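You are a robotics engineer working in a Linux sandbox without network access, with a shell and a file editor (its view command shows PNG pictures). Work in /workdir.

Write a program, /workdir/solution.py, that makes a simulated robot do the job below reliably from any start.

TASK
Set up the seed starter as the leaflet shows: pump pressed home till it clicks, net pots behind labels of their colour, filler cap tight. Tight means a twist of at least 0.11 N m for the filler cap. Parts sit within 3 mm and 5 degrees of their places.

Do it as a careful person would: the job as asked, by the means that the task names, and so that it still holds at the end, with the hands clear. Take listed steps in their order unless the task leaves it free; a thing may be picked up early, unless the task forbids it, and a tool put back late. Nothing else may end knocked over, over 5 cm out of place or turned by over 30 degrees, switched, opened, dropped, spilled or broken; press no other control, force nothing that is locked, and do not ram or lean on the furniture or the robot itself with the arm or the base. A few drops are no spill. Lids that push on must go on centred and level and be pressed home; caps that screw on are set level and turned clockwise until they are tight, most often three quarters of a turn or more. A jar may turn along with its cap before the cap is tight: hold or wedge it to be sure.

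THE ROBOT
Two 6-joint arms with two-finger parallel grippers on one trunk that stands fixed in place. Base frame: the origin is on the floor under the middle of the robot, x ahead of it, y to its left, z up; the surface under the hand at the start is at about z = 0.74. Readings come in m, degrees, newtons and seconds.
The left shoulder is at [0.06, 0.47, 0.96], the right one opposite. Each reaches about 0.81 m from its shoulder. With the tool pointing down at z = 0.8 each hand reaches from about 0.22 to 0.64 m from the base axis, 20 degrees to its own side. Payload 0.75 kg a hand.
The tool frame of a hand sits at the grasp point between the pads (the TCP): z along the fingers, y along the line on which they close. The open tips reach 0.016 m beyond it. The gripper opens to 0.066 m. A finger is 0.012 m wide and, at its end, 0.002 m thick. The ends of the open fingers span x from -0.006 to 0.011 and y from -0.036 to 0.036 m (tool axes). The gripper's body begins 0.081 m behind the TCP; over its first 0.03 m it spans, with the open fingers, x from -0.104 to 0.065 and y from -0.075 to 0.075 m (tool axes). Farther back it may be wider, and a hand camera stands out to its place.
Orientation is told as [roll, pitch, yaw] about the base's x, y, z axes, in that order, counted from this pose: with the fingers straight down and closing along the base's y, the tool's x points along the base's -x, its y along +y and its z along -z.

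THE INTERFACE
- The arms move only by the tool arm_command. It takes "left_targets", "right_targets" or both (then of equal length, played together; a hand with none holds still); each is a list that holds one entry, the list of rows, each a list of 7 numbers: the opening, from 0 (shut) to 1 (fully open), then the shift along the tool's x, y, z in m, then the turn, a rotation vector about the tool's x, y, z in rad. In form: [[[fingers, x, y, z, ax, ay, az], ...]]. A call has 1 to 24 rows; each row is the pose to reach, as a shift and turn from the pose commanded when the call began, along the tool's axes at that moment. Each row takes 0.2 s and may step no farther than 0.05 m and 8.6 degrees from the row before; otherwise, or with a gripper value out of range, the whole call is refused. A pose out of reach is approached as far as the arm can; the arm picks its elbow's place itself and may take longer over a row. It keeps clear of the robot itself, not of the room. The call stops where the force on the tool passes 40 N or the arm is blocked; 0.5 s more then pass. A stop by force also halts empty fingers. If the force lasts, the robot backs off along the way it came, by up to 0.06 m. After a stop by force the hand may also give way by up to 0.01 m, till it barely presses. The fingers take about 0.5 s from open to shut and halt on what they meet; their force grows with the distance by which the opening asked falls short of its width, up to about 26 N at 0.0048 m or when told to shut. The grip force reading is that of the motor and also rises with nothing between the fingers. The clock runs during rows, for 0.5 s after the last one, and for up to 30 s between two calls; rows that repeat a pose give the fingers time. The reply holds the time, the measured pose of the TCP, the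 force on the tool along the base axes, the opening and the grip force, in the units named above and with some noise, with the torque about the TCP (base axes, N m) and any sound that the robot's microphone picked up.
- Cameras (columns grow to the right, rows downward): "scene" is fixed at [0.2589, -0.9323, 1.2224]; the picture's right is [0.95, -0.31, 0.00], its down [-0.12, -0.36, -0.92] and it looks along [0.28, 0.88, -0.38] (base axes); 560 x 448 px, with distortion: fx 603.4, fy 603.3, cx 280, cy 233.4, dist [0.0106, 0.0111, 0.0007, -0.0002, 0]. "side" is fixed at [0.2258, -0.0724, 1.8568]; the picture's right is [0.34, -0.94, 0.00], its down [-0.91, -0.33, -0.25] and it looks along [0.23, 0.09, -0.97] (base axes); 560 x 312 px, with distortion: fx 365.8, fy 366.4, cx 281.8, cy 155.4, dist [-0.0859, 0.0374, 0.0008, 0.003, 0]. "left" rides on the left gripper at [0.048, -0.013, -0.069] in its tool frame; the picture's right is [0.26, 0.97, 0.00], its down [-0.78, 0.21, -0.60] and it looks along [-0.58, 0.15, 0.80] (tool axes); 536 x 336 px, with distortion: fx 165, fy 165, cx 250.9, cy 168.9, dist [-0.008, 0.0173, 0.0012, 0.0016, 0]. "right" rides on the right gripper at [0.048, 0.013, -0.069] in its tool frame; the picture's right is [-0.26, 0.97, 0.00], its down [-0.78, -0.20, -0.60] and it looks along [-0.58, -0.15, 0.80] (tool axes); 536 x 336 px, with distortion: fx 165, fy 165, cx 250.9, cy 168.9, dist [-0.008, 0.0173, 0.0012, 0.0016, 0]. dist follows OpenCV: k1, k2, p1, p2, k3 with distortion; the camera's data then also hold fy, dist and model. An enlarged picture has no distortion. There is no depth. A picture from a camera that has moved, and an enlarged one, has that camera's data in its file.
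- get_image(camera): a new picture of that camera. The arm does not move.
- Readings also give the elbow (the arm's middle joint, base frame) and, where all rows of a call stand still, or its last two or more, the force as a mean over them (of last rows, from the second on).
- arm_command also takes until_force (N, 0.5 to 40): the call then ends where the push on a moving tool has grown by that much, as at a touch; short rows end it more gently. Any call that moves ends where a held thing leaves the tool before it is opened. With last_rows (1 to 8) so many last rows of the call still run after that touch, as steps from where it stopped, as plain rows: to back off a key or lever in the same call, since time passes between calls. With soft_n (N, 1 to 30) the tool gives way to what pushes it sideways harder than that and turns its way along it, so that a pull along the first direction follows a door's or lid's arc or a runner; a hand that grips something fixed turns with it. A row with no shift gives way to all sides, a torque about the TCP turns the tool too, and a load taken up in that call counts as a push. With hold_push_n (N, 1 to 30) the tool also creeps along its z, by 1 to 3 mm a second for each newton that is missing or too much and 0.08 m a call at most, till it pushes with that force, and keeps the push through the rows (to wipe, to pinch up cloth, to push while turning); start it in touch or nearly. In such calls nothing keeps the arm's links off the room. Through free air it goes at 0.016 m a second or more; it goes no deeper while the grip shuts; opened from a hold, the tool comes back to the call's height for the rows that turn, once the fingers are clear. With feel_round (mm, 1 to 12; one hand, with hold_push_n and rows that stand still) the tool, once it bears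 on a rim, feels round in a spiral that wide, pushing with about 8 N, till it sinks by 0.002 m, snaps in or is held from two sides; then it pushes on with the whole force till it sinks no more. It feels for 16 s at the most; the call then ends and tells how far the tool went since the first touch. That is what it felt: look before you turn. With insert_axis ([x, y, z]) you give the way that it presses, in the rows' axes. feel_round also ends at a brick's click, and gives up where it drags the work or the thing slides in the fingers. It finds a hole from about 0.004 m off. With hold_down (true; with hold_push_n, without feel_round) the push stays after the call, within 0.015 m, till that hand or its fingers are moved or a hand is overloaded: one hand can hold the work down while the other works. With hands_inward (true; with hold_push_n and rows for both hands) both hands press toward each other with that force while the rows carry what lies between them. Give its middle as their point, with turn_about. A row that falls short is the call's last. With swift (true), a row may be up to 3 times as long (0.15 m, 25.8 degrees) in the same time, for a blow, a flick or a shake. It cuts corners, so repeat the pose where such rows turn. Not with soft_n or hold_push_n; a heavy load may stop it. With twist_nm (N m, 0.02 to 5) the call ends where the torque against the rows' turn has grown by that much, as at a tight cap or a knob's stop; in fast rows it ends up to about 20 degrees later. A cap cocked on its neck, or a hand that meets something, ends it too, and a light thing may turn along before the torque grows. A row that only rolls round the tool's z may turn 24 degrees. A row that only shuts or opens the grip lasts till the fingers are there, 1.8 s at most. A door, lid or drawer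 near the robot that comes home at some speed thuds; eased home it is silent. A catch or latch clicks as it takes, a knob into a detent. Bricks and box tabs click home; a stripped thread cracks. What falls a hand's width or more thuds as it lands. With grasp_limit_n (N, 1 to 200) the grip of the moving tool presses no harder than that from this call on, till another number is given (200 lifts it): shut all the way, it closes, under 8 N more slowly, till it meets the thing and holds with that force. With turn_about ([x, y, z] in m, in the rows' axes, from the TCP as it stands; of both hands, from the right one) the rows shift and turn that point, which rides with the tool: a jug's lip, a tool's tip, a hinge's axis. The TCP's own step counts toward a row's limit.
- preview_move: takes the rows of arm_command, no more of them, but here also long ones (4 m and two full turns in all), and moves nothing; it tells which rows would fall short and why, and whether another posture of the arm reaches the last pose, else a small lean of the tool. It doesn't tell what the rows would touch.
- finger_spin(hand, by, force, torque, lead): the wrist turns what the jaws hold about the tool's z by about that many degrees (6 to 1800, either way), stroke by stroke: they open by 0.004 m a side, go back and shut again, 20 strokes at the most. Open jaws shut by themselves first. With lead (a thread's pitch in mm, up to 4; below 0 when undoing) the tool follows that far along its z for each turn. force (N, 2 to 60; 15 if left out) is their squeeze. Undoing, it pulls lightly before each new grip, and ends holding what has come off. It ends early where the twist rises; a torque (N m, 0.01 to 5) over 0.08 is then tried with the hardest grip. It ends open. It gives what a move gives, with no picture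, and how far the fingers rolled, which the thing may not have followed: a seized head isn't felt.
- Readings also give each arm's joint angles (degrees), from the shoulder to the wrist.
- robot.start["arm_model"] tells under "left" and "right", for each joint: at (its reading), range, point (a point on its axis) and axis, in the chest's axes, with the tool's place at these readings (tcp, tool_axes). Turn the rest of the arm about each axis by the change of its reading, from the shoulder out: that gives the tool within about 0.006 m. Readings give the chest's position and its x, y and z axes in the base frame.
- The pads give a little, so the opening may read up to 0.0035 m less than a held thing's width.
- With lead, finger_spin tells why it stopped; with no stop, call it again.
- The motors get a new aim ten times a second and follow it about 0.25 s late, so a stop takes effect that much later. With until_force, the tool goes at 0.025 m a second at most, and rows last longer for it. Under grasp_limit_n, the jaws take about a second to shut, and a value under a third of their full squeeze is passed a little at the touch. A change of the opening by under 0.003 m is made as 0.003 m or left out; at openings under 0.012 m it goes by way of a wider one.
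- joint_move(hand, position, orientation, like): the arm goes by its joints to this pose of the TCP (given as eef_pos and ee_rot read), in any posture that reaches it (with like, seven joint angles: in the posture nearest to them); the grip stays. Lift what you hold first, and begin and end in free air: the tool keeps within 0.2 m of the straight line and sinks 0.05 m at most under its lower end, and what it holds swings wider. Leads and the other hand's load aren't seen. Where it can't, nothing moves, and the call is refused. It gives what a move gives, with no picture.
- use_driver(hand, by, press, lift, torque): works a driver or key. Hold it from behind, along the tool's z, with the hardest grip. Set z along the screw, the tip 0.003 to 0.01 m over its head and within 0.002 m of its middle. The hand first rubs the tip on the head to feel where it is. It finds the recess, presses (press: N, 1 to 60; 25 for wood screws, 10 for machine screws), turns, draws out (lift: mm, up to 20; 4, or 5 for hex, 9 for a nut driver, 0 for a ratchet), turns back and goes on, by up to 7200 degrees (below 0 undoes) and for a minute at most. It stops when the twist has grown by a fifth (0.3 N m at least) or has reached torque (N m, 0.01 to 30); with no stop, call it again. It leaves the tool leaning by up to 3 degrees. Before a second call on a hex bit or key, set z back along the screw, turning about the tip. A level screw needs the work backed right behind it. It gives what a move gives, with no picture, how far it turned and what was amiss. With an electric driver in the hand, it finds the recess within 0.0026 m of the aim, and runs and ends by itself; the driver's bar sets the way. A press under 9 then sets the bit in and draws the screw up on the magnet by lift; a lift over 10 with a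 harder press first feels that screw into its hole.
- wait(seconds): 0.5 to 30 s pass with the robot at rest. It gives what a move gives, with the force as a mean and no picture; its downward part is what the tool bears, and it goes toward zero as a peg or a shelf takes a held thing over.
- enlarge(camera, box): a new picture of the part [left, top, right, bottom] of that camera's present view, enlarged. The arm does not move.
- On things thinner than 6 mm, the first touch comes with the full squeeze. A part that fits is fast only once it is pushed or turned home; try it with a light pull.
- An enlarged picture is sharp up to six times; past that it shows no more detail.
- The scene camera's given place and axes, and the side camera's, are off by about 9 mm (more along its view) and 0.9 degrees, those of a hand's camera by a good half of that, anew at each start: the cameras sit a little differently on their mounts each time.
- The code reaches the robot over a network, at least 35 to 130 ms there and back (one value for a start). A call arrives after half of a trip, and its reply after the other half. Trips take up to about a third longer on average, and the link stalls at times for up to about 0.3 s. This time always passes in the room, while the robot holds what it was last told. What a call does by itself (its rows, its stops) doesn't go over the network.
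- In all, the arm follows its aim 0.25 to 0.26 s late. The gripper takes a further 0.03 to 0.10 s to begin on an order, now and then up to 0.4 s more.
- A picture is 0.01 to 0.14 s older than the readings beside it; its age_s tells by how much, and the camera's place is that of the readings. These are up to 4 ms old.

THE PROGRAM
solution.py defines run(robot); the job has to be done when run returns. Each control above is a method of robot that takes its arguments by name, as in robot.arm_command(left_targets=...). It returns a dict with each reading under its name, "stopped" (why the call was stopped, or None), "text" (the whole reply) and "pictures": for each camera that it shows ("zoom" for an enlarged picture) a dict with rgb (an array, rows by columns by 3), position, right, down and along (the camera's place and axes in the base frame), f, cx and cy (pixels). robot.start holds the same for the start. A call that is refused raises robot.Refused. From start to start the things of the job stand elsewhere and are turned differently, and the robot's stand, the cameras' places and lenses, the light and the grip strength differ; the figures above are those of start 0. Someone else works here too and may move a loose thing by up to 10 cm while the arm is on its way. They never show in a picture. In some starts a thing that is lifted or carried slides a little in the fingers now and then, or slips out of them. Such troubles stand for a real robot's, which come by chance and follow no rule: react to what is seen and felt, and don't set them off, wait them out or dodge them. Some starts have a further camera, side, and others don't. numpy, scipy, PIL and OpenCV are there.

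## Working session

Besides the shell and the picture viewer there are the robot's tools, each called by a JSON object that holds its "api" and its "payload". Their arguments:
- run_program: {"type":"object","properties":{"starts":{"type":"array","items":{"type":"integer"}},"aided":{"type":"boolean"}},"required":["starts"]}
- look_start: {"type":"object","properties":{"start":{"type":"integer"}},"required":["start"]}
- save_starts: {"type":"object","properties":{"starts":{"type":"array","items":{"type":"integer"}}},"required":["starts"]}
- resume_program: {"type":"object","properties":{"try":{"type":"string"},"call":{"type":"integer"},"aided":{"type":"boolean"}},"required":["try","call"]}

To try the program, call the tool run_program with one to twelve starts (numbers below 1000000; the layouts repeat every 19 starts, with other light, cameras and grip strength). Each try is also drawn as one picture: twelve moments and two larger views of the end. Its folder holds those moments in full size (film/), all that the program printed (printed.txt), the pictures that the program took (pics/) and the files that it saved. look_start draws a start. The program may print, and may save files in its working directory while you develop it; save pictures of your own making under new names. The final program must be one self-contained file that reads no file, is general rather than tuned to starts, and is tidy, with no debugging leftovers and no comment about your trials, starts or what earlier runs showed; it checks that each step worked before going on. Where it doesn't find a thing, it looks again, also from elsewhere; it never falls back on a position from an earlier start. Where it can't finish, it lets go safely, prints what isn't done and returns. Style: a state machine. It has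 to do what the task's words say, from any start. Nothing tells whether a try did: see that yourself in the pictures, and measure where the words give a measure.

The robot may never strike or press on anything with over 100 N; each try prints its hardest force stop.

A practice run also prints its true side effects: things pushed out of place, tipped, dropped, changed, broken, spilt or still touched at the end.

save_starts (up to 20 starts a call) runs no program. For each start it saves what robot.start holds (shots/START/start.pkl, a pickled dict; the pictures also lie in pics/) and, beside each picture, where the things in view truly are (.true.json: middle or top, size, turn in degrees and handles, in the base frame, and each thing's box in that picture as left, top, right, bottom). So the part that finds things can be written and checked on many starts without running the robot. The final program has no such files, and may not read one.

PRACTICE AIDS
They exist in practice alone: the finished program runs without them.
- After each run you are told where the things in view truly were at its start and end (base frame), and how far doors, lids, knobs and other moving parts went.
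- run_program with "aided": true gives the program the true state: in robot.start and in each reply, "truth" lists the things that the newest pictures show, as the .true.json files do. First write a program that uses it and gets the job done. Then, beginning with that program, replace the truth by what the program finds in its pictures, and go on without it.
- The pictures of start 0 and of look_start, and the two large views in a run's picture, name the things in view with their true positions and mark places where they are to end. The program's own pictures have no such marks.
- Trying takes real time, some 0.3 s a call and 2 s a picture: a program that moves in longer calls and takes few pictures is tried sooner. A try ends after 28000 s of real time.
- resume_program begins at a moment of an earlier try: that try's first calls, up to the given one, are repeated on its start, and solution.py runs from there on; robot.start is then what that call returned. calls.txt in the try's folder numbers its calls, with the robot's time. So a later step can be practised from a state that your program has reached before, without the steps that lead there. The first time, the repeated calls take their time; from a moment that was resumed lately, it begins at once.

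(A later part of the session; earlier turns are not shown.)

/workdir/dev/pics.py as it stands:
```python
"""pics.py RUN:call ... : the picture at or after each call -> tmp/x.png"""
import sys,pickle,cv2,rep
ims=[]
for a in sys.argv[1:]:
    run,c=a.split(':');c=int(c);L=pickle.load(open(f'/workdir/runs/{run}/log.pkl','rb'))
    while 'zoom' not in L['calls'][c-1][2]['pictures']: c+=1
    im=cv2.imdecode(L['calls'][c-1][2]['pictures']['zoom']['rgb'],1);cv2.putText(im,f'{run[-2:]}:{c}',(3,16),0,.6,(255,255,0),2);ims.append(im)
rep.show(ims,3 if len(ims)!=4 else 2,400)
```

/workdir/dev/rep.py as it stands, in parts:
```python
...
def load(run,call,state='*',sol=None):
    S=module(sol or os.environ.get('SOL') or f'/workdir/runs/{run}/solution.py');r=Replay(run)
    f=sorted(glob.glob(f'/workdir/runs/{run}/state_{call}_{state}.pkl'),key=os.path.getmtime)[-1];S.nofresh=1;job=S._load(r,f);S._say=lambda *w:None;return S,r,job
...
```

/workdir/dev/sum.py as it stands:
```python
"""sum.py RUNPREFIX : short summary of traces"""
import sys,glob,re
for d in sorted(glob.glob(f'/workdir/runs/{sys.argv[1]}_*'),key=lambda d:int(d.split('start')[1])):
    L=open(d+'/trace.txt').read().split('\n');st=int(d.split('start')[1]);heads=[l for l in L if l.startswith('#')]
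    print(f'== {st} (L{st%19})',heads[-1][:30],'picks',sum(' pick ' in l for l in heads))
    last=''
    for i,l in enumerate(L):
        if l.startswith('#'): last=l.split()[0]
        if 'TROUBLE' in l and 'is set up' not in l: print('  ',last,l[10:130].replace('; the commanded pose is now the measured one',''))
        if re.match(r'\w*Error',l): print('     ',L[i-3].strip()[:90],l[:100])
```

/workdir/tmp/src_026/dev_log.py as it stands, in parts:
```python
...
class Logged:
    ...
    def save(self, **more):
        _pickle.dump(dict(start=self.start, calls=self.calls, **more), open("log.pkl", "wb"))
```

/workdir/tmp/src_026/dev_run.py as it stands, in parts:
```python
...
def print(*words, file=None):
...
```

{"api": "run_program", "payload": {"starts": [136,152,153,157,161,162,165,168], "aided": true}}

```text
start 136: the program ran to its end; ended at 1489 s after 984 calls; force stops 0; side effects: none; picture: runs/027_start136/film.png
truly, at the start (base frame, m): seed starter tank middle [0.609, -0.052, 0.791], turned -84.0 degrees; grow deck middle [0.35, 0.007, 0.754], turned -151.0 degrees; green net pot middle [0.51, 0.215, 0.77], turned -90.0 degrees; peat cone middle [0.647, 0.139, 0.772], turned -17.0 degrees; sprouting dome middle [0.294, -0.137, 0.759], turned 100.0 degrees; purple net pot middle [0.51, 0.29, 0.77], turned -90.0 degrees; peat cone middle [0.44, 0.378, 0.752], turned 0.0 degrees; sprouting dome middle [0.438, -0.176, 0.767], turned -138.0 degrees; orange net pot middle [0.51, 0.14, 0.77], turned -90.0 degrees; peat cone middle [0.65, 0.217, 0.772], turned -36.0 degrees; sprouting dome middle [0.412, -0.393, 0.767], turned -96.0 degrees; lamp post middle [0.525, -0.22, 0.819], turned -90.0 degrees; lamp hood middle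 [0.631, -0.406, 0.759], turned -100.0 degrees; water pump middle [0.418, 0.141, 0.763], turned -5.0 degrees; filler cap middle [0.435, 0.225, 0.756], turned -90.0 degrees; green potting mat middle [0.545, -0.04, 0.751], turned -90.0 degrees
truly, at the end (base frame, m): seed starter tank middle [0.302, -0.004, 0.783], turned -91.0 degrees; grow deck middle [0.28, -0.003, 0.804], turned 89.0 degrees; green net pot middle [0.28, 0.06, 0.803], turned 35.0 degrees; peat cone middle [0.281, -0.005, 0.808], turned -124.0 degrees; sprouting dome middle [0.281, 0.061, 0.832], turned -24.0 degrees; purple net pot middle [0.28, -0.004, 0.803], turned 114.0 degrees; peat cone middle [0.28, 0.059, 0.808], turned 139.0 degrees; sprouting dome middle [0.279, -0.004, 0.832], turned -20.0 degrees; orange net pot middle [0.279, -0.067, 0.803], turned -119.0 degrees; peat cone middle [0.279, -0.067, 0.808], turned -103.0 degrees; sprouting dome middle [0.278, -0.068, 0.832], turned -36.0 degrees; lamp post middle [0.343, -0.004, 0.873], turned -91.0 degrees; lamp hood middle [0.3, -0.004, 0.929], turned -91.0 degrees; water pump middle [0.279, -0.035, 0.771], turned -103.0 degrees; filler cap middle [0.341, 0.084, 0.81], turned 118.0 degrees

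start 152: the program ran to its end; ended at 1445 s after 965 calls; force stops 0; side effects: none; picture: runs/027_start152/film.png
truly, at the start (base frame, m): seed starter tank middle [0.577, -0.04, 0.791], turned -90.0 degrees; grow deck middle [0.44, -0.04, 0.756], turned -90.0 degrees; green net pot middle [0.51, 0.215, 0.77], turned -90.0 degrees; peat cone middle [0.66, 0.12, 0.772], turned -112.0 degrees; sprouting dome middle [0.255, -0.226, 0.759], turned -157.0 degrees; purple net pot middle [0.498, 0.295, 0.77], turned -123.0 degrees; peat cone middle [0.456, 0.362, 0.764], turned 35.0 degrees; sprouting dome middle [0.297, -0.13, 0.759], turned -33.0 degrees; orange net pot middle [0.504, 0.156, 0.77], turned -5.0 degrees; peat cone middle [0.585, 0.327, 0.772], turned 133.0 degrees; sprouting dome middle [0.468, -0.262, 0.767], turned -84.0 degrees; lamp post middle [0.525, -0.22, 0.819], turned -90.0 degrees; lamp hood middle [0.589, -0.38, 0.759], turned 72.0 degrees; water pump middle [0.435, 0.135, 0.771], turned -90.0 degrees; filler cap middle [0.435, 0.225, 0.756], turned -90.0 degrees; green potting mat middle [0.545, -0.04, 0.751], turned -90.0 degrees
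truly, at the end (base frame, m): seed starter tank middle [0.301, 0.001, 0.783], turned -90.0 degrees; grow deck middle [0.28, 0.001, 0.804], turned 89.0 degrees; green net pot middle [0.28, 0.065, 0.803], turned 15.0 degrees; peat cone middle [0.279, 0.001, 0.808], turned 124.0 degrees; sprouting dome middle [0.28, 0.065, 0.832], turned 98.0 degrees; purple net pot middle [0.279, 0.001, 0.803], turned 168.0 degrees; peat cone middle [0.279, 0.065, 0.808], turned -89.0 degrees; sprouting dome middle [0.278, -0.064, 0.832], turned 33.0 degrees; orange net pot middle [0.278, -0.064, 0.803], turned -51.0 degrees; peat cone middle [0.278, -0.063, 0.808], turned 88.0 degrees; sprouting dome middle [0.279, 0.001, 0.832], turned -50.0 degrees; lamp post middle [0.343, 0.0, 0.873], turned -90.0 degrees; lamp hood middle [0.299, 0.001, 0.929], turned -90.0 degrees; water pump middle [0.279, -0.031, 0.771], turned 56.0 degrees; filler cap middle [0.34, 0.089, 0.81], turned 117.0 degrees

start 153: the program ran to its end; ended at 1430 s after 997 calls; force stops 0; side effects: none; picture: runs/027_start153/film.png
truly, at the start (base frame, m): seed starter tank middle [0.576, 0.053, 0.791], turned -90.0 degrees; grow deck middle [0.439, 0.054, 0.756], turned -90.0 degrees; green net pot middle [0.522, 0.301, 0.77], turned -153.0 degrees; peat cone middle [0.561, 0.248, 0.772], turned -89.0 degrees; sprouting dome middle [0.257, 0.025, 0.759], turned -117.0 degrees; purple net pot middle [0.51, 0.384, 0.77], turned -90.0 degrees; peat cone middle [0.635, 0.326, 0.772], turned -122.0 degrees; sprouting dome middle [0.469, -0.139, 0.767], turned -63.0 degrees; orange net pot middle [0.509, 0.234, 0.77], turned -90.0 degrees; peat cone middle [0.668, 0.406, 0.772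], turned -166.0 degrees; sprouting dome middle [0.447, -0.242, 0.767], turned -171.0 degrees; lamp post middle [0.523, -0.127, 0.819], turned -90.0 degrees; lamp hood middle [0.577, -0.321, 0.759], turned -85.0 degrees; water pump middle [0.434, 0.229, 0.771], turned -90.0 degrees; filler cap middle [0.435, 0.319, 0.756], turned -90.0 degrees; green potting mat middle [0.544, 0.053, 0.751], turned -90.0 degrees
truly, at the end (base frame, m): seed starter tank middle [0.303, -0.001, 0.783], turned -91.0 degrees; grow deck middle [0.282, -0.002, 0.804], turned 90.0 degrees; green net pot middle [0.282, 0.063, 0.803], turned -104.0 degrees; peat cone middle [0.281, 0.063, 0.808], turned 96.0 degrees; sprouting dome middle [0.282, -0.001, 0.832], turned 24.0 degrees; purple net pot middle [0.282, -0.001, 0.803], turned -149.0 degrees; peat cone middle [0.281, -0.001, 0.808], turned 132.0 degrees; sprouting dome middle [0.281, 0.063, 0.832], turned 60.0 degrees; orange net pot middle [0.281, -0.065, 0.803], turned 148.0 degrees; peat cone middle [0.281, -0.064, 0.808], turned 171.0 degrees; sprouting dome middle [0.281, -0.065, 0.832], turned -93.0 degrees; lamp post middle [0.345, -0.001, 0.873], turned -91.0 degrees; lamp hood middle [0.301, -0.001, 0.929], turned -91.0 degrees; water pump middle [0.281, -0.033, 0.771], turned 83.0 degrees; filler cap middle [0.342, 0.086, 0.81], turned 116.0 degrees

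start 157: the program ran to its end; ended at 1163 s after 806 calls; force stops 0; side effects: none; picture: runs/027_start157/film.png
truly, at the start (base frame, m): seed starter tank middle [0.577, -0.04, 0.791], turned -90.0 degrees; grow deck middle [0.344, -0.03, 0.754], turned -177.0 degrees; green net pot middle [0.51, 0.215, 0.77], turned -90.0 degrees; peat cone middle [0.631, 0.18, 0.772], turned 85.0 degrees; sprouting dome middle [0.413, -0.17, 0.767], turned -41.0 degrees; purple net pot middle [0.51, 0.29, 0.77], turned -90.0 degrees; peat cone middle [0.661, 0.277, 0.772], turned 174.0 degrees; sprouting dome middle [0.311, -0.334, 0.759], turned 89.0 degrees; orange net pot middle [0.51, 0.14, 0.77], turned -90.0 degrees; peat cone middle [0.551, 0.388, 0.752], turned 173.0 degrees; sprouting dome middle [0.428, -0.33, 0.767], turned 37.0 degrees; lamp post middle [0.525, -0.22, 0.819], turned -90.0 degrees; lamp hood middle [0.597, -0.35, 0.759], turned -177.0 degrees; water pump middle [0.435, 0.135, 0.771], turned -90.0 degrees; filler cap middle [0.435, 0.225, 0.756], turned -90.0 degrees; green potting mat middle [0.545, -0.04, 0.751], turned -90.0 degrees
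truly, at the end (base frame, m): seed starter tank middle [0.301, 0.001, 0.783], turned -91.0 degrees; grow deck middle [0.279, 0.002, 0.804], turned -91.0 degrees; green net pot middle [0.279, 0.065, 0.803], turned 63.0 degrees; peat cone middle [0.279, 0.065, 0.808], turned -14.0 degrees; sprouting dome middle [0.28, 0.065, 0.832], turned -177.0 degrees; purple net pot middle [0.279, 0.002, 0.803], turned 103.0 degrees; peat cone middle [0.278, 0.002, 0.808], turned 84.0 degrees; sprouting dome middle [0.279, 0.001, 0.832], turned -4.0 degrees; orange net pot middle [0.279, -0.062, 0.803], turned -122.0 degrees; peat cone middle [0.279, -0.061, 0.808], turned -65.0 degrees; sprouting dome middle [0.279, -0.062, 0.832], turned 121.0 degrees; lamp post middle [0.343, 0.001, 0.873], turned -91.0 degrees; lamp hood middle [0.299, 0.001, 0.929], turned -91.0 degrees; water pump middle [0.279, -0.03, 0.771], turned 78.0 degrees; filler cap middle [0.34, 0.089, 0.81], turned -119.0 degrees

start 161: the program ran to its end; ended at 1400 s after 873 calls; force stops 0; side effects: none; picture: runs/027_start161/film.png
truly, at the start (base frame, m): seed starter tank middle [0.577, -0.04, 0.791], turned -90.0 degrees; grow deck middle [0.423, -0.012, 0.756], turned -94.0 degrees; green net pot middle [0.51, 0.215, 0.77], turned -90.0 degrees; peat cone middle [0.642, 0.128, 0.772], turned 7.0 degrees; sprouting dome middle [0.278, -0.273, 0.759], turned -117.0 degrees; purple net pot middle [0.51, 0.29, 0.77], turned -90.0 degrees; peat cone middle [0.651, 0.213, 0.772], turned -103.0 degrees; sprouting dome middle [0.451, -0.186, 0.767], turned 144.0 degrees; orange net pot middle [0.497, 0.16, 0.77], turned -81.0 degrees; peat cone middle [0.578, 0.342,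 0.772], turned -60.0 degrees; sprouting dome middle [0.291, -0.356, 0.759], turned 12.0 degrees; lamp post middle [0.525, -0.22, 0.819], turned -90.0 degrees; lamp hood middle [0.587, -0.365, 0.759], turned 38.0 degrees; water pump middle [0.433, 0.148, 0.763], turned -49.0 degrees; filler cap middle [0.425, 0.234, 0.756], turned -17.0 degrees; green potting mat middle [0.545, -0.04, 0.751], turned -90.0 degrees
truly, at the end (base frame, m): seed starter tank middle [0.299, 0.0, 0.783], turned -89.0 degrees; grow deck middle [0.406, 0.396, 0.748], turned 179.0 degrees; green net pot middle [0.51, 0.215, 0.77], turned -90.0 degrees; peat cone middle [0.642, 0.128, 0.772], turned 6.0 degrees; sprouting dome middle [0.278, -0.273, 0.759], turned -117.0 degrees; purple net pot middle [0.51, 0.29, 0.77], turned -90.0 degrees; peat cone middle [0.651, 0.213, 0.772], turned -103.0 degrees; sprouting dome middle [0.441, -0.342, 0.767], turned 11.0 degrees; orange net pot middle [0.497, 0.16, 0.77], turned -81.0 degrees; peat cone middle [0.578, 0.342, 0.772], turned -60.0 degrees; sprouting dome middle [0.291, -0.356, 0.759], turned 12.0 degrees; lamp post middle [0.525, -0.22, 0.819], turned -90.0 degrees; lamp hood middle [0.587, -0.365, 0.759], turned 38.0 degrees; water pump middle [0.432, 0.148, 0.763], turned 38.0 degrees; filler cap middle [0.425, 0.234, 0.756], turned -17.0 degrees

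start 162: the program ran to its end; ended at 1808 s after 1193 calls; force stops 0; side effects: none; picture: runs/027_start162/film.png
truly, at the start (base frame, m): seed starter tank middle [0.577, 0.01, 0.791], turned -90.0 degrees; grow deck middle [0.381, 0.041, 0.755], turned 111.0 degrees; green net pot middle [0.51, 0.265, 0.77], turned -90.0 degrees; peat cone middle [0.601, 0.227, 0.772], turned -178.0 degrees; sprouting dome middle [0.355, -0.142, 0.759], turned 168.0 degrees; purple net pot middle [0.51, 0.34, 0.77], turned -90.0 degrees; peat cone middle [0.581, 0.374, 0.772], turned -14.0 degrees; sprouting dome middle [0.452, -0.111, 0.767], turned -170.0 degrees; orange net pot middle [0.521, 0.199, 0.77], turned 145.0 degrees; peat cone middle [0.728, 0.281, 0.752], turned 79.0 degrees; sprouting dome middle [0.277, -0.274, 0.759], turned 122.0 degrees; lamp post middle [0.525, -0.17, 0.819], turned -90.0 degrees; lamp hood middle [0.582, -0.335, 0.759], turned 177.0 degrees; water pump middle [0.455, 0.187, 0.763], turned 68.0 degrees; filler cap middle [0.435, 0.275, 0.756], turned -90.0 degrees; green potting mat middle [0.545, 0.01, 0.751], turned -90.0 degrees
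truly, at the end (base frame, m): seed starter tank middle [0.326, 0.006, 0.783], turned -88.0 degrees; grow deck middle [0.304, 0.005, 0.804], turned 92.0 degrees; green net pot middle [0.302, 0.069, 0.803], turned 15.0 degrees; peat cone middle [0.302, 0.07, 0.808], turned 61.0 degrees; sprouting dome middle [0.302, 0.069, 0.832], turned -88.0 degrees; purple net pot middle [0.305, 0.006, 0.803], turned 167.0 degrees; peat cone middle [0.305, 0.006, 0.808], turned 161.0 degrees; sprouting dome middle [0.306, -0.057, 0.832], turned -16.0 degrees; orange net pot middle [0.307, -0.058, 0.803], turned 56.0 degrees; peat cone middle [0.308, -0.058, 0.808], turned -85.0 degrees; sprouting dome middle [0.304, 0.005, 0.832], turned 19.0 degrees; lamp post middle [0.367, 0.008, 0.873], turned -88.0 degrees; lamp hood middle [0.324, 0.006, 0.929], turned -88.0 degrees; water pump middle [0.305, -0.026, 0.771], turned -72.0 degrees; filler cap middle [0.361, 0.096, 0.81], turned -32.0 degrees

start 165: the program ran to its end; ended at 1356 s after 932 calls; force stops 0; side effects: starter peat0 on the floor; starter dome0 on the floor; picture: runs/027_start165/film.png
truly, at the start (base frame, m): seed starter tank middle [0.629, -0.063, 0.791], turned -93.0 degrees; grow deck middle [0.413, -0.022, 0.756], turned 171.0 degrees; green net pot middle [0.51, 0.215, 0.77], turned -90.0 degrees; peat cone middle [0.512, 0.057, 0.772], turned -126.0 degrees; sprouting dome middle [0.341, -0.248, 0.759], turned -97.0 degrees; purple net pot middle [0.51, 0.29, 0.77], turned -90.0 degrees; peat cone middle [0.677, 0.285, 0.772], turned -119.0 degrees; sprouting dome middle [0.468, -0.289, 0.767], turned 157.0 degrees; orange net pot middle [0.51, 0.14, 0.77], turned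 -90.0 degrees; peat cone middle [0.604, 0.318, 0.772], turned 68.0 degrees; sprouting dome middle [0.261, -0.306, 0.759], turned -126.0 degrees; lamp post middle [0.525, -0.22, 0.819], turned -90.0 degrees; lamp hood middle [0.621, -0.336, 0.759], turned -88.0 degrees; water pump middle [0.422, 0.137, 0.763], turned 79.0 degrees; filler cap middle [0.435, 0.225, 0.756], turned -90.0 degrees; green potting mat middle [0.545, -0.04, 0.751], turned -90.0 degrees
truly, at the end (base frame, m): seed starter tank middle [0.305, -0.001, 0.783], turned -91.0 degrees; grow deck middle [0.284, 0.0, 0.804], turned 88.0 degrees; green net pot middle [0.219, 0.091, 0.757], turned 20.0 degrees; peat cone middle [-0.293, 0.333, 0.012], turned -118.0 degrees; sprouting dome middle [0.19, 0.727, 0.019], turned 173.0 degrees; purple net pot middle [0.286, 0.005, 0.824], turned -67.0 degrees; peat cone middle [0.283, -0.066, 0.808], turned 176.0 degrees; sprouting dome middle [0.283, -0.066, 0.832], turned 169.0 degrees; orange net pot middle [0.282, -0.065, 0.803], turned -142.0 degrees; peat cone middle [0.288, 0.01, 0.825], turned -40.0 degrees; sprouting dome middle [0.395, 0.088, 0.772], turned 54.0 degrees; lamp post middle [0.347, -0.002, 0.873], turned -91.0 degrees; lamp hood middle [0.303, -0.002, 0.929], turned -91.0 degrees; water pump middle [0.283, -0.033, 0.771], turned 81.0 degrees; filler cap middle [0.345, 0.086, 0.81], turned 149.0 degrees

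start 168: the program ran to its end; ended at 1330 s after 899 calls; force stops 0; side effects: none; picture: runs/027_start168/film.png
truly, at the start (base frame, m): seed starter tank middle [0.602, 0.067, 0.791], turned 85.0 degrees; grow deck middle [0.394, 0.036, 0.756], turned 7.0 degrees; green net pot middle [0.51, 0.315, 0.77], turned -90.0 degrees; peat cone middle [0.672, 0.271, 0.772], turned -152.0 degrees; sprouting dome middle [0.461, -0.095, 0.767], turned 73.0 degrees; purple net pot middle [0.51, 0.39, 0.77], turned -90.0 degrees; peat cone middle [0.571, 0.49, 0.752], turned 11.0 degrees; sprouting dome middle [0.376, -0.269, 0.763], turned -128.0 degrees; orange net pot middle [0.51, 0.24, 0.77], turned -90.0 degrees; peat cone middle [0.451, 0.463, 0.764], turned -43.0 degrees; sprouting dome middle [0.301, -0.074, 0.759], turned 18.0 degrees; lamp post middle [0.525, -0.12, 0.819], turned -90.0 degrees; lamp hood middle [0.647, -0.303, 0.759], turned 144.0 degrees; water pump middle [0.435, 0.235, 0.771], turned -90.0 degrees; filler cap middle [0.435, 0.325, 0.756], turned -90.0 degrees; green potting mat middle [0.545, 0.06, 0.751], turned -90.0 degrees
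truly, at the end (base frame, m): seed starter tank middle [0.313, 0.003, 0.783], turned 91.0 degrees; grow deck middle [0.335, 0.004, 0.804], turned -89.0 degrees; green net pot middle [0.336, -0.059, 0.803], turned 154.0 degrees; peat cone middle [0.337, -0.06, 0.808], turned -159.0 degrees; sprouting dome middle [0.336, 0.004, 0.832], turned -150.0 degrees; purple net pot middle [0.335, 0.004, 0.803], turned -25.0 degrees; peat cone middle [0.333, 0.068, 0.808], turned 172.0 degrees; sprouting dome middle [0.333, 0.068, 0.832], turned 149.0 degrees; orange net pot middle [0.332, 0.068, 0.803], turned 118.0 degrees; peat cone middle [0.335, 0.004, 0.808], turned -103.0 degrees; sprouting dome middle [0.336, -0.059, 0.832], turned 50.0 degrees; lamp post middle [0.271, 0.002, 0.873], turned -89.0 degrees; lamp hood middle [0.315, 0.003, 0.929], turned 91.0 degrees; water pump middle [0.334, 0.035, 0.771], turned -87.0 degrees; filler cap middle [0.277, -0.086, 0.81], turned 75.0 degrees
```

```bash
cd /workdir
python3 dev/sum.py 027 | cut -c1-260 | head -50
```

```text
== 136 (L3) #982 t1481 clear_hands lamp ho picks 19
   #122 pick: the dome is not where it was
   #449 check: the peat cone does not sit well
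   #489 check: the peat cone does not sit well
   #501 plan: no way to move the peat cone
== 152 (L0) #963 t1437 clear_hands lamp ho picks 17
   #325 fit: the tank is not where it was
   #535 check: the peat cone does not sit well
== 153 (L1) #995 t1422 clear_hands lamp ho picks 19
   #295 pick: the fingers shut to 0 mm instead of 40
   #380 pick: the purple net pot is not seen in the fingers
   #626 check: the peat cone does not sit well
== 157 (L5) #804 t1154 clear_hands lamp ho picks 16
== 161 (L9) #871 t1397 clear_hands   picks 2
   #195 read_labels: the labels could not be read
   #270 read_labels: the labels could not be read
   #345 read_labels: the labels could not be read
   #420 read_labels: the labels could not be read
   #495 read_labels: the labels could not be read
   #570 read_labels: the labels could not be read
   #645 read_labels: the labels could not be read
   #720 read_labels: the labels could not be read
   #795 read_labels: the labels could not be read
   #870 read_labels: the labels could not be read
   #871 Not fitted: any part
== 162 (L10) #1191 t1799 clear_hands lamp h picks 20
   #103 pick: the left hand was stopped: stopped in row 6 (left hand): the held thing left the tool; the commanded pose is now t
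   #868 fit: the lamp post does not go in
   #918 fit: the tank is not where it was
   #991 fit: the lamp post does not go in
== 165 (L13) #930 t1349 clear_hands lamp ho picks 25
   #727 pick: the lamp hood is not where it was
== 168 (L16) #897 t1322 clear_hands lamp ho picks 19
   #560 pick: no free way for the right arm
```

```bash
cd /workdir && grep -n "^#" runs/027_start165/trace.txt | grep -v "next_part\| plan " | awk -F: '{print $2}' | sed -n '45,130p' | cut -c1-70 | paste - - | column -t -s$'\t' | cut -c1-150; cat > dev/when.py <<'EOF'
"""when.py RUN name: calls at which a thing's true place jumps"""
import pickle,sys,numpy as np
C=pickle.load(open(f'/workdir/runs/{sys.argv[1]}/log.pkl','rb'))['calls'];last=None;li=0
for i,c in enumerate(C):
    for t in c[2].get('truth') or []:
        if t['name']==sys.argv[2]:
            if last is None or np.linalg.norm(np.subtract(t['centre'],last))>.004: print(li,'->',i+1,c[3],t['centre'],t['tilt']);last=t['centre']
            li=i+1
EOF
python3 dev/when.py 027_start165 'green net pot'; python3 dev/when.py 027_start165 'purple net pot'
```

```text
0 -> 1 wake [0.51, 0.215, 0.77] 0
287 -> 288 pick green net pot [0.508, 0.216, 0.794] 0
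288 -> 289 carry green net pot [0.285, 0.06, 0.864] 0
292 -> 293 fit green net pot [0.286, 0.062, 0.839] 1
297 -> 298 fit green net pot [0.287, 0.061, 0.827] 1
298 -> 299 fit green net pot [0.287, 0.061, 0.803] 0
518 -> 519 fit dome [0.287, 0.077, 0.833] 79
519 -> 520 secure dome [0.217, 0.094, 0.76] 78
520 -> 521 secure dome [0.219, 0.091, 0.757] 81
0 -> 1 wake [0.51, 0.29, 0.77] 0
315 -> 316 pick purple net pot [0.508, 0.29, 0.794] 0
316 -> 317 carry purple net pot [0.284, -0.005, 0.863] 1
320 -> 321 fit purple net pot [0.283, -0.002, 0.84] 0
321 -> 322 fit purple net pot [0.284, -0.003, 0.83] 1
322 -> 323 fit purple net pot [0.284, -0.003, 0.806] 0
518 -> 519 fit dome [0.283, 0.008, 0.828] 72
519 -> 520 secure dome [0.286, 0.005, 0.824] 51bash: column: command not found
```

```bash
cd /workdir && dev/tw 027_start161 150 200 140 | head -20; cd dev; python3 - <<'EOF'
import pickle
C=pickle.load(open('/workdir/runs/027_start161/log.pkl','rb'))['calls']
print([(i+1,c[3]) for i,c in enumerate(C[90:196],90) if c[0]=='enlarge' and 'label' in c[3]])
EOF
```

```text
#150 t252 put_down dome 
     lower to -0.5  -> [0.1 0.3 0.6] [0.1, 0.6, 1.1]  
#157 t260 clear_way dome 
#157 t260 pull_tank  
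     sight #161 tank m0.92 s0.52 t0.97 [-0.2  0.5  0.5] [ 0.1 -0.  -0. ]
     sight #161 tank m0.92 s0.52 t0.97 [-0.2  0.3  0.3] [ 0.1  0.  -0. ]
#195 t337 read_labels  
  TROUBLE read_labels: the labels could not be read
#196 t342 recover  
#196 t342 survey_table  
[(101, 'read_labels'), (106, 'read_labels'), (111, 'read_labels')]
```

```bash
cd /workdir && dev/tw 027_start165 500 530 170 | cut -c1-170 | head -40; cd dev; ./L pics.py 027_start161:101 027_start161:106 027_start161:111 027_start165:515 2>&1 | tail -2; python3 - <<'EOF'
import pickle
C=pickle.load(open('/workdir/runs/027_start165/log.pkl','rb'))['calls']
for i in range(508,522): c=C[i];print(i+1,c[0],c[3],c[2].get('heard',''),[c[2][s+'_contact_force'] for s in('right',)],c[2]['right_eef_pos'],c[2]['right_gripper_width'])
EOF
```

```text
#511 t751 plan dome 
#511 t751 carry dome right lean 0 w48 cost 0.8
     sight #514 dome m0.75 s0.74 t0.93 [-0. -0. -0.] [-0.1 -0.   0.4]
     grasp True [0. 0. 0.] [ 0.   0.1 -0.4] w 45.8
#514 t757 fit dome 
     sight #515 tank m0.89 s0.18 t0.95 [ 0.  -0.2 -0.1] [ 0. -0.  0.]
     sight #515 tank m0.89 s0.18 t0.95 [-0.  -0.1 -0.1] [0. 0. 0.]
     lower to 12.0  -> [-0.1  0.  12.2] [-0.2, 1.7, 2.1]  
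     lower to 2.0  -> [ 0.  -0.1  2. ] [0.2, 0.1, 1.9]  
#519 t763 secure dome 
#522 t767 check dome 
     sight #524 dome m0.86 s1.00 t0.83 [ 0.1 -0.3 -0.3] [-0.1  0.1 -0.3]
     sight #524 dome m0.86 s1.00 t0.83 [ 0.1 -0.4 -0.1] [ 0.1  0.  -0. ]
     TRUE sprouting dome [ 65.4 -21.9  92. ] yaw -100 tilt 0 | believed [ 64.4 -21.9  91.2]
#524 t768 next_part dome 
#524 t768 plan filler cap 
#524 t768 pick filler cap left lean 0 w34 cost 2.5
     sight #529 filler cap m0.85 s1.00 t1.00 [-0.   0.2  0.1] [ 0.1 -0.4 -1.4]
     sight #529 filler cap m0.64 s1.00 t1.00 [-0.1  0.1 -0.8] [-0.3 -1.2 -0.5]
     sight #535 filler cap m0.85 s0.68 t0.99 [ 0.1 -0.   0.1] [ 0.2  0.5 -0.2]
     grasp True [-0.1  0.1 -0.1] [0.2 0.5 0.2] w 32.8
509 wait pick dome  [[2.5, 0.9, 0.7]] [0.4674, -0.2873, 0.7806] 0.0458Traceback (most recent call last):
  File "<stdin>", line 3, in <module>
KeyError: 'right_contact_force'
```

```bash
cd /workdir/dev; python3 - <<'EOF'
import pickle
C=pickle.load(open('/workdir/runs/027_start165/log.pkl','rb'))['calls']
for i in range(511,523):
    c=C[i];r=c[2];print(i+1,c[0],c[3],r.get('heard',''),r.get('right_contact_force'),r.get('right_eef_pos'),r.get('right_ee_rot'),r.get('right_gripper_width'))
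    if i>=517 and i<520: print('    ',[(t['name'][-4:],t['centre'],t['tilt']) for t in r.get('truth') or [] if t['name'][-3:] in('pot','one','ome','eck','ank')])
EOF
```

```text
512 arm_command carry dome  [-1.4, -2.2, 0.6] [0.2835, -0.0675, 0.8916] [0.6, 0.3, 108.3] 0.0458
513 wait carry dome  [-0.8, -1.8, 0.5] [0.2835, -0.0675, 0.8915] [0.7, 0.3, 108.3] 0.0458
514 enlarge carry dome  None None None None
515 enlarge fit dome  None None None None
516 arm_command fit dome  [0.4, 0.3, 2.0] [0.2834, -0.0655, 0.8705] [0.6, -0.1, 107.9] 0.0458
517 arm_command fit dome  [-0.4, 1.3, -0.6] [0.2832, -0.0666, 0.87] [0.7, 0.2, 107.8] 0.0458
518 arm_command fit dome  [-0.2, 1.7, 2.1] [0.2835, -0.0669, 0.859] [0.4, 0.0, 107.8] 0.0458
     [('tank', [0.306, -0.003, 0.783], 0), ('deck', [0.284, -0.003, 0.804], 0), (' pot', [0.284, 0.062, 0.803], 0), ('cone', [0.284, 0.062, 0.808], 0), ('dome', [0.284, 0.061, 0.832], 0), (' pot', [0.284, -0.002, 0.803], 0), ('cone', [0.283, -0.066, 0.808], 0), ('dome', [0.282, -0.067, 0.845], 1), (' pot', [0.283, -0.067, 0.803], 0), ('cone', [0.283, -0.001, 0.808], 0), ('dome', [0.283, -0.002, 0.832], 0)]
519 arm_command fit dome  [0.2, 0.1, 1.9] [0.2836, -0.0667, 0.8487] [0.4, 0.0, 107.8] 0.0461
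     [('tank', [0.306, -0.002, 0.783], 0), ('deck', [0.284, -0.001, 0.804], 0), (' pot', [0.287, 0.077, 0.833], 79), ('cone', [0.305, 0.104, 0.837], 92), ('dome', [0.326, 0.118, 0.83], 121), (' pot', [0.283, 0.008, 0.828], 72), ('cone', [0.283, -0.066, 0.808], 0), ('dome', [0.282, -0.067, 0.835], 1), (' pot', [0.282, -0.066, 0.803], 0), ('cone', [0.284, 0.013, 0.828], 74), ('dome', [0.303, 0.035, 0.843], 65)]
520 arm_command secure dome  [-0.1, -0.9, 0.9] [0.2834, -0.0675, 0.8477] [0.5, 0.2, 107.8] 0.0531
     [('tank', [0.306, -0.002, 0.783], 0), ('deck', [0.284, -0.001, 0.804], 0), (' pot', [0.217, 0.094, 0.76], 78), ('cone', [0.16, 0.251, 0.752], 87), ('dome', [0.282, 0.356, 0.764], 91), (' pot', [0.286, 0.005, 0.824], 51), ('cone', [0.283, -0.067, 0.808], 0), ('dome', [0.283, -0.067, 0.832], 0), (' pot', [0.282, -0.066, 0.803], 0), ('cone', [0.289, 0.009, 0.826], 52), ('dome', [0.395, 0.082, 0.772], 97)]
521 arm_command secure dome thud [-0.9, -0.4, -2.2] [0.2833, -0.0686, 0.8633] [0.5, 0.4, 107.8] 0.0531
522 arm_command secure dome thud, thud [-0.4, 0.0, -2.0] [0.2827, -0.0699, 0.9016] [0.5, 0.3, 107.8] 0.0531
523 wait check dome  [-0.9, 0.8, -1.2] [0.2827, -0.0698, 0.9021] [0.5, 0.3, 107.8] 0.0531
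```

View /workdir/tmp/x.png

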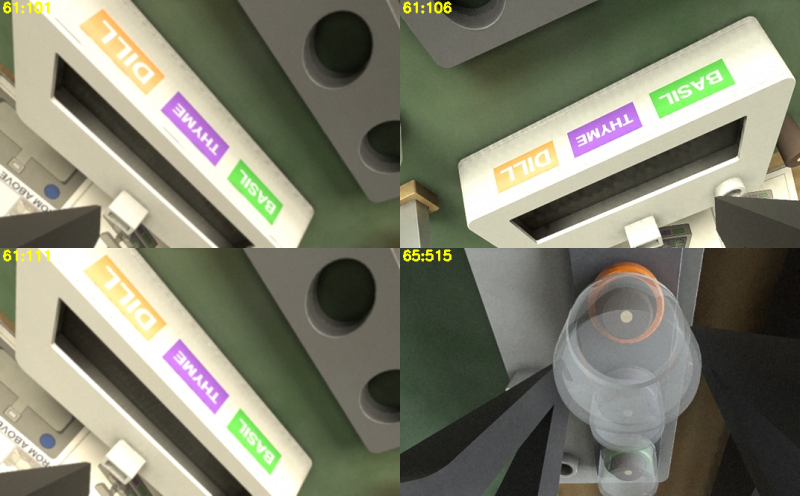

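```bash
cd /workdir && grep -A400 "inspect" runs/027_start165/trace.txt | grep -v "net pot\|cone\|pump\|post" | head -22 | cut -c1-110; tail -4 runs/027_start165/trace.txt | cut -c1-100; for s in 136 152 153; do grep -B3 -A1 "cone does not sit" runs/027_start$s/trace.txt | grep -v TROUBLE | cut -c1-120; done; grep -h "TRUE peat" runs/027*/trace.txt | python3 -c "
import sys,re,numpy as np
R=[]
for l in sys.stdin:
    a,b=[np.array(x.split(),float) for x in re.findall(r'\[(.*?)\]',l)];h=np.array([round(a[0]/64)*64,-22]);R.append([*(a[:2]-h),*(b[:2]-h)])
R=np.array(R);print(len(R),'true',R[:,:2].std(0),'bel',R[:,2:].std(0),'diff',(R[:,:2]-R[:,2:]).std(0))"
```

```text
#917 t1327 inspect lamp hood 
     sight #930 deck m0.53 s0.20 t1.00 [ 0.8 -0.1  0.1] [ 0.1  0.1 -0.5]
     sight #930 deck m0.00 s0.00 t1.00 [ 0. -0. -0.] [-0. -0. -0.]
     sight #930 deck m0.00 s0.00 t1.00 [ 0.  0. -0.] [-0.  0. -0.]
     sight #930 deck m0.00 s0.00 t1.00 [ 0.  0. -0.] [-0. -0. -0.]
     sight #930 dome m0.00 s0.00 t1.00 [-0. -0. -0.] [-0. -0. -0.]
     sight #930 dome m0.00 s0.00 t1.00 [ 0. -0. -0.] [ 0.  0. -0.]
     sight #930 dome m0.00 s0.00 t1.00 [ 0.  0. -0.] [ 0. -0. -0.]
     sight #930 dome m0.00 s0.00 t1.00 [ 0.  0. -0.] [ 0. -0.  0.]
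     sight #930 dome m0.00 s0.00 t1.00 [-0. -0. -0.] [ 0.  0. -0.]
     sight #930 dome m0.00 s0.00 t1.00 [ 0. -0. -0.] [-0.  0.  0.]
     sight #930 dome m0.00 s0.00 t1.00 [ 0.  0. -0.] [0. 0. 0.]
     sight #930 dome m0.00 s0.00 t1.00 [ 0.  0. -0.] [0. 0. 0.]
     sight #930 dome m0.00 s0.00 t1.00 [-0.  0. -0.] [0. 0. 0.]
     sight #930 dome m0.00 s0.00 t1.00 [ 0. -0. -0.] [0. 0. 0.]
     sight #930 dome m0.00 s0.00 t1.00 [0. 0. 0.] [ 0. -0. -0.]
     sight #930 dome m0.00 s0.00 t1.00 [ 0.  0. -0.] [-0.  0. -0.]
     sight #930 filler cap m0.90 s1.00 t0.98 [-0.3  0.3 -0.3] [ 0.1  0.1 -0. ]
     sight #930 filler cap m0.90 s1.00 t0.99 [-0.4  0.5 -0. ] [0.1 0.1 0. ]
     sight #930 filler cap m0.87 s0.33 t0.40 [-0.4  0.3  0.1] [ 0. -0.  0.]
     sight #930 filler cap m0.90 s1.00 t0.98 [-0.4  0.2 -0.2] [ 0.   0.1 -0. ]
     sight #930 filler cap m0.90 s0.91 t0.98 [ 0.2  0.1 -0.5] [-0.3 -0.6 -0.1]
#930 t1349 finish lamp hood 
  TROUBLE The seed starter is set up.
#930 t1349 clear_hands lamp hood 
RSS 343 cpu 100
     sight #461 peat cone m0.93 s1.00 t0.92 [0.1 1.2 0.1] [-0.1  0.1  0.1]
     sight #461 peat cone m0.92 s0.74 t0.84 [-2.8  0.2 -2.1] [-1.4  7.7 -0.3]
     sight #461 peat cone m0.94 s0.73 t0.85 [-2.6  0.6  0.5] [-1.4  6.5  0. ]
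Traceback (most recent call last):
--
                 ~~~~~~~~~~~~~~~~~~~~~~~~~^^
  File "solution.py", line 2412, in check
    raise Misfit(f"the {part.kind.name} does not sit well")
<run_path>.Misfit: the peat cone does not sit well

--
     sight #501 peat cone m0.94 s0.88 t0.90 [-0.1 -0.1  1.3] [ 1.2  0.4 -0.2]
     sight #501 peat cone m0.94 s0.94 t0.92 [ 0.  -0.7  0. ] [ 0.   0.  -0.2]
     sight #501 peat cone m0.94 s0.73 t0.84 [-2.8 -0.8  0.2] [ 0.4  7.3 -0.3]
Traceback (most recent call last):
--
                 ~~~~~~~~~~~~~~~~~~~~~~~~~^^
  File "solution.py", line 2412, in check
    raise Misfit(f"the {part.kind.name} does not sit well")
<run_path>.Misfit: the peat cone does not sit well

     sight #547 peat cone m0.91 s0.84 t0.91 [ 2.8 -0.8  0. ] [ 0.   0.  -0.6]
     sight #547 peat cone m0.90 s0.84 t0.90 [ 2.  -0.   0.7] [ 0.8  1.2 -0.4]
     sight #547 peat cone m0.90 s0.89 t0.92 [ 2.4 -0.4  0. ] [ 0.   0.  -0.6]
Traceback (most recent call last):
--
                 ~~~~~~~~~~~~~~~~~~~~~~~~~^^
  File "solution.py", line 2412, in check
    raise Misfit(f"the {part.kind.name} does not sit well")
<run_path>.Misfit: the peat cone does not sit well

     sight #640 peat cone m0.95 s0.94 t0.84 [ 0.3 -2.9  1.4] [-0.6  0.5 -0.1]
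     sight #640 peat cone m0.95 s1.00 t0.85 [ 0.4 -2.4  0.1] [ 0.1  0.1 -0.1]
     sight #640 peat cone m0.95 s0.92 t0.83 [ 0.4 -2.8  2.1] [0.2 0.2 0.4]
Traceback (most recent call last):
--
                 ~~~~~~~~~~~~~~~~~~~~~~~~~^^
  File "solution.py", line 2412, in check
    raise Misfit(f"the {part.kind.name} does not sit well")
<run_path>.Misfit: the peat cone does not sit well

25 true [0.89428407 0.68818602] bel [0.83889451 1.06226927] diff [0.56336134 0.83958085]
```

```bash
cd /workdir && for a in "136 425 452" "152 515 540" "153 600 630"; do set -- $a; dev/tw 027_start$1 $2 $3 130 | grep "TRUE\|lower\|carry\|grasp\| fit " | cut -c1-125; echo; done; cat dev/tw
```

```text
#430 t694 carry peat cone left lean 45 w26 cost 6.9
     grasp True [-0.1 -0.2  0.1] [0.1 0.1 0.3] w 25.7
#434 t704 fit peat cone 
     lower to 34.0  -> [ 1.  -0.5 34.5] [0.0, -0.1, 1.6]  
     lower to 12.0  -> [ 0.8 -0.2 13.1] [-0.3, 0.6, 1.6]  
     TRUE peat cone [-65.6 -22.1  68. ] yaw -145 tilt 0 | believed [-64.5 -24.6  68.2]

#515 t807 carry peat cone left lean 45 w26 cost 7.1
     grasp True [-0.3 -0.2  0.4] [-0.2 -0.2  0.1] w 25.8
#519 t814 fit peat cone 
     lower to 34.0  -> [ 0.3 -1.2 35.8] [1.6, -0.5, 1.9]  
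     lower to 14.0  -> [ 0.6 -1.2 15.9] [2.1, -0.9, 0.9]  
     TRUE peat cone [  0.3 -20.   68. ] yaw -117 tilt 0 | believed [  0.4 -19.6  67.8]

#605 t917 carry peat cone left lean 19 w26 cost 5.8
     grasp True [ 0.   0.  -0.1] [ 0.1 -0.  -0.1] w 25.7
#609 t925 fit peat cone 
     lower to 34.0  -> [-1.  -0.8 37.5] [-0.2, -0.6, 1.2]  
     lower to 12.0  -> [-0.8 -1.7 15.1] [0.1, -0.4, 1.4]  
     TRUE peat cone [ 66.4 -20.8  68. ] yaw -158 tilt 0 | believed [ 66.4 -21.4  67.8]

#!/bin/sh
# tw RUN A B [width]
awk -v a=$2 -v b=$3 '/^#/{n=substr($1,2)+0} n>=a&&n<=b' /workdir/runs/$1/trace.txt | grep -v -E '^(Traceback|  File|    [a-z~]|   +[~^]|<run|$)' | cut -c1-${4:-130}
```

```bash
cd /workdir && dev/tw 027_start162 845 925 125 | grep -v "sight.*post\|lower to" | head -24; dev/tw 027_start162 868 870 125 | grep "lower" | head -16;  echo; dev/tw 027_start152 320 326 125 | head -8; echo; dev/tw 027_start153 380 381 125 | cut -c1-100 | head -8; echo; dev/tw 027_start168 545 562 | tail -9
```

```text
#849 t1293 check filler cap 
     sight #850 filler cap m0.86 s1.00 t0.97 [-0.3 -0.1  0.7] [ 0.5 -0.7 -0.1]
     sight #850 filler cap m0.86 s1.00 t0.97 [-0.1  0.2  0. ] [-0.  -0.  -0.9]
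     TRUE filler cap [-88.4  36.5  70. ] yaw 56 tilt 0 | believed [-88.2  37.9  70. ]
#850 t1293 next_part filler cap 
#850 t1293 plan lamp post 
#850 t1293 pick lamp post right lean 14 w14 cost 0.3
     grasp True [-1.8  0.1 -0.4] [0.1 1.6 0.9] w 12.9
#864 t1316 plan lamp post 
#864 t1316 carry lamp post right lean 16 w14 cost 0.2
     grasp True [3.2 0.3 0.5] [-0.2  1.3  0.4] w 12.9
#868 t1321 fit lamp post 
     sight #869 tank m0.82 s0.17 t0.98 [0.2 0.4 0.4] [ 0.  -0.4  0. ]
     sight #869 tank m0.87 s0.17 t0.98 [0.2 0.3 0.2] [ 0. -0.  0.]
  TROUBLE fit: the lamp post does not go in
#913 t1385 retry lamp post 
#914 t1386 plan lamp post 
#914 t1386 carry lamp post right lean 17 w14 cost 0.2
     grasp True [ 1.2 -0.3 -0.9] [0.7 2.2 0.2] w 12.9
#918 t1389 fit lamp post 
     sight #919 tank m0.18 s0.14 t0.90 [ 1.5 -0.3 -0.3] [0.  0.  0.1]
  TROUBLE fit: the tank is not where it was
#919 t1389 recover lamp post 
#920 t1391 survey_table lamp post 
     lower to 18.0  -> [ 1.7  1.8 20.1] [-3.0, -1.1, 4.3]  
     lower to 16.9 1.0 -> [-5.3 -1.2 25.3] [-4.2, 0.2, 5.7]  
     lower to 16.9  -> [-5.2 -0.4 24.9] [-2.4, 7.4, 6.8]  
     lower to 16.9  -> [-0.8 -0.1 23.7] [-1.3, 5.8, 2.9]  
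     lower to 16.9  -> [ 2.3  2.3 20.3] [-3.5, 0.1, 2.5]  
     lower to 11.1 2.0 -> [-0.1  2.4 18.6] [-3.8, -0.9, 8.7]  
     lower to 16.9 1.0 -> [ 4.8  7.9 21.5] [3.7, 0.9, 1.9]  
     lower to 16.9  -> [ 4.2  7.  21.5] [1.2, -4.5, -0.1]  
     lower to 16.9 1.0 -> [-4.4  3.7 26.5] [0.6, 2.3, 2.4]  
     lower to 16.9  -> [-4.2  2.7 27.6] [5.3, 10.7, 2.3]  
     lower to 16.9  -> [ 1.3  3.7 22.9] [0.9, 2.3, -0.5]  
     lower to 16.9  -> [ 3.9  0.8 20.5] [-2.0, -1.6, 0.1]  
     lower to 11.1 2.0 -> [ 1.4  2.  19.4] [-1.3, -1.9, 8.0]  
     lower to 16.9 1.0 -> [ 4.5  1.5 23.7] [0.0, -3.8, 2.7]  
     lower to 16.9  -> [ 0.9  4.9 23.7] [-7.3, -13.0, -4.8]  
     lower to 16.9  -> [-3.9 10.4 27.9] [4.9, 5.3, -0.7]  

#322 t530 plan green net pot 
#322 t530 carry green net pot left lean 0 w40 cost 2.3
     sight #325 green net pot m0.84 s0.81 t0.96 [-0.   0.  -0.1] [-0.1  0.   0. ]
     grasp True [0.  0.  0.1] [ 0.1  0.  -0.1] w 39.2
#325 t535 fit green net pot 
     sight #326 tank m0.79 s0.30 t0.80 [ 2.7  0.8 -3. ] [ 0.  -0.2 -0. ]
  TROUBLE fit: the tank is not where it was
#326 t535 recover green net pot 

#380 t585 find_parts purple net pot 
#380 t585 read_labels purple net pot 
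#380 t585 next_part purple net pot 
#380 t585 plan purple net pot 
#380 t585 pick purple net pot left lean 37 w40 cost 9.0
     sight #385 purple net pot m0.82 s0.73 t0.54 [ 0.5  0.4 -0.8] [ 1.3 -0.1  0.4]
     sight #385 purple net pot m0.35 s0.64 t0.56 [-1.5 -3.2 -3.1] [-4.1  0.2 -1.3]
     sight #391 purple net pot m0.90 s0.31 t0.15 [-0.2  0.1 -1.6] [-0.6  0.1  0.5]

     sight #553 filler cap m0.88 s0.69 t0.99 [ 0.1 -0.3 -0.2] [-0.  -0.5 -0.1]
     grasp True [-0.1 -0.1  0.3] [-0.3 -0.3  0.3] w 32.8
#553 t850 put_down filler cap 
     lower to -0.5  -> [-1.9 -0.1  2.5] [-2.2, 2.6, 1.4]  
#560 t859 plan filler cap 
#560 t859 pick filler cap right lean 0 w34 cost 10.4
  TROUBLE pick: no free way for the right arm
#561 t864 recover filler cap 
#561 t864 survey_table filler cap 
```

```bash
cd /workdir/dev && ./L rep.py 027_start162 867 868 869 >/dev/null 2>&1; cp ../tmp/x.png ../tmp/x1.png; ./L rep.py 027_start153 385 391 > /dev/null 2>&1; python3 -c "
from PIL import Image
a,b=Image.open('/workdir/tmp/x1.png'),Image.open('/workdir/tmp/x.png');b=b.resize((880,b.height*880//b.width))
c=Image.new('RGB',(max(a.width,b.width),a.height+b.height));c.paste(a,(0,0));c.paste(b,(0,a.height));c.save('/workdir/tmp/x.png')"
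python3 - <<'EOF'
import pickle
C=pickle.load(open('/workdir/runs/027_start162/log.pkl','rb'))['calls']
for i in [867,868,870,872,874,876,878,880,882,884,886,890,900,912]:
    r=C[i][2];print(i+1,[(t['name'][-4:],t['centre'],t['yaw'],t['tilt'],t.get('foot_top_z')) for t in r.get('truth') or [] if t['name'][-4:] in('post','tank')])
EOF
```

```text
868 [('tank', [0.31, 0.004, 0.783], -89.0, 0, [0.74, 0.826]), ('post', [0.354, 0.003, 0.897], -87.0, 4, [0.825, 0.968])]
869 [('tank', [0.31, 0.004, 0.783], -89.0, 0, [0.74, 0.826]), ('post', [0.354, 0.003, 0.897], -87.0, 4, [0.825, 0.968])]
871 [('tank', [0.31, 0.004, 0.783], -89.0, 0, [0.74, 0.826]), ('post', [0.355, 0.002, 0.882], -88.0, 3, [0.81, 0.953])]
873 [('tank', [0.31, 0.004, 0.783], -89.0, 0, [0.74, 0.826]), ('post', [0.355, 0.003, 0.882], -88.0, 3, [0.81, 0.953])]
875 [('tank', [0.31, 0.004, 0.783], -89.0, 0, [0.74, 0.826]), ('post', [0.355, 0.003, 0.874], -88.0, 2, [0.802, 0.945])]
877 [('tank', [0.311, 0.004, 0.784], -89.0, 2, [0.74, 0.829]), ('post', [0.36, 0.003, 0.878], -89.0, 5, [0.806, 0.95])]
879 [('tank', [0.311, 0.004, 0.784], -89.0, 1, [0.74, 0.829]), ('post', [0.36, 0.002, 0.878], -89.0, 5, [0.806, 0.95])]
881 [('tank', [0.311, 0.004, 0.784], -89.0, 1, [0.74, 0.828]), ('post', [0.36, 0.002, 0.878], -89.0, 5, [0.806, 0.95])]
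883 [('tank', [0.312, 0.004, 0.785], -89.0, 3, [0.74, 0.831]), ('post', [0.363, 0.002, 0.878], -89.0, 6, [0.806, 0.95])]
885 [('tank', [0.31, 0.004, 0.783], -89.0, 0, [0.74, 0.826]), ('post', [0.355, 0.003, 0.874], -88.0, 2, [0.803, 0.946])]
887 [('tank', [0.309, 0.004, 0.784], -89.0, 1, [0.74, 0.828]), ('post', [0.349, 0.006, 0.875], -89.0, 3, [0.803, 0.946])]
891 [('tank', [0.309, 0.004, 0.785], -88.0, 2, [0.74, 0.829]), ('post', [0.348, 0.007, 0.876], -88.0, 4, [0.805, 0.948])]
901 [('tank', [0.309, 0.003, 0.785], -89.0, 3, [0.739, 0.831]), ('post', [0.346, 0.001, 0.88], -89.0, 6, [0.809, 0.952])]
913 [('tank', [0.323, 0.007, 0.783], -87.0, 0, [0.74, 0.826]), ('post', [0.371, 0.013, 0.899], -89.0, 3, [0.828, 0.971])]
```

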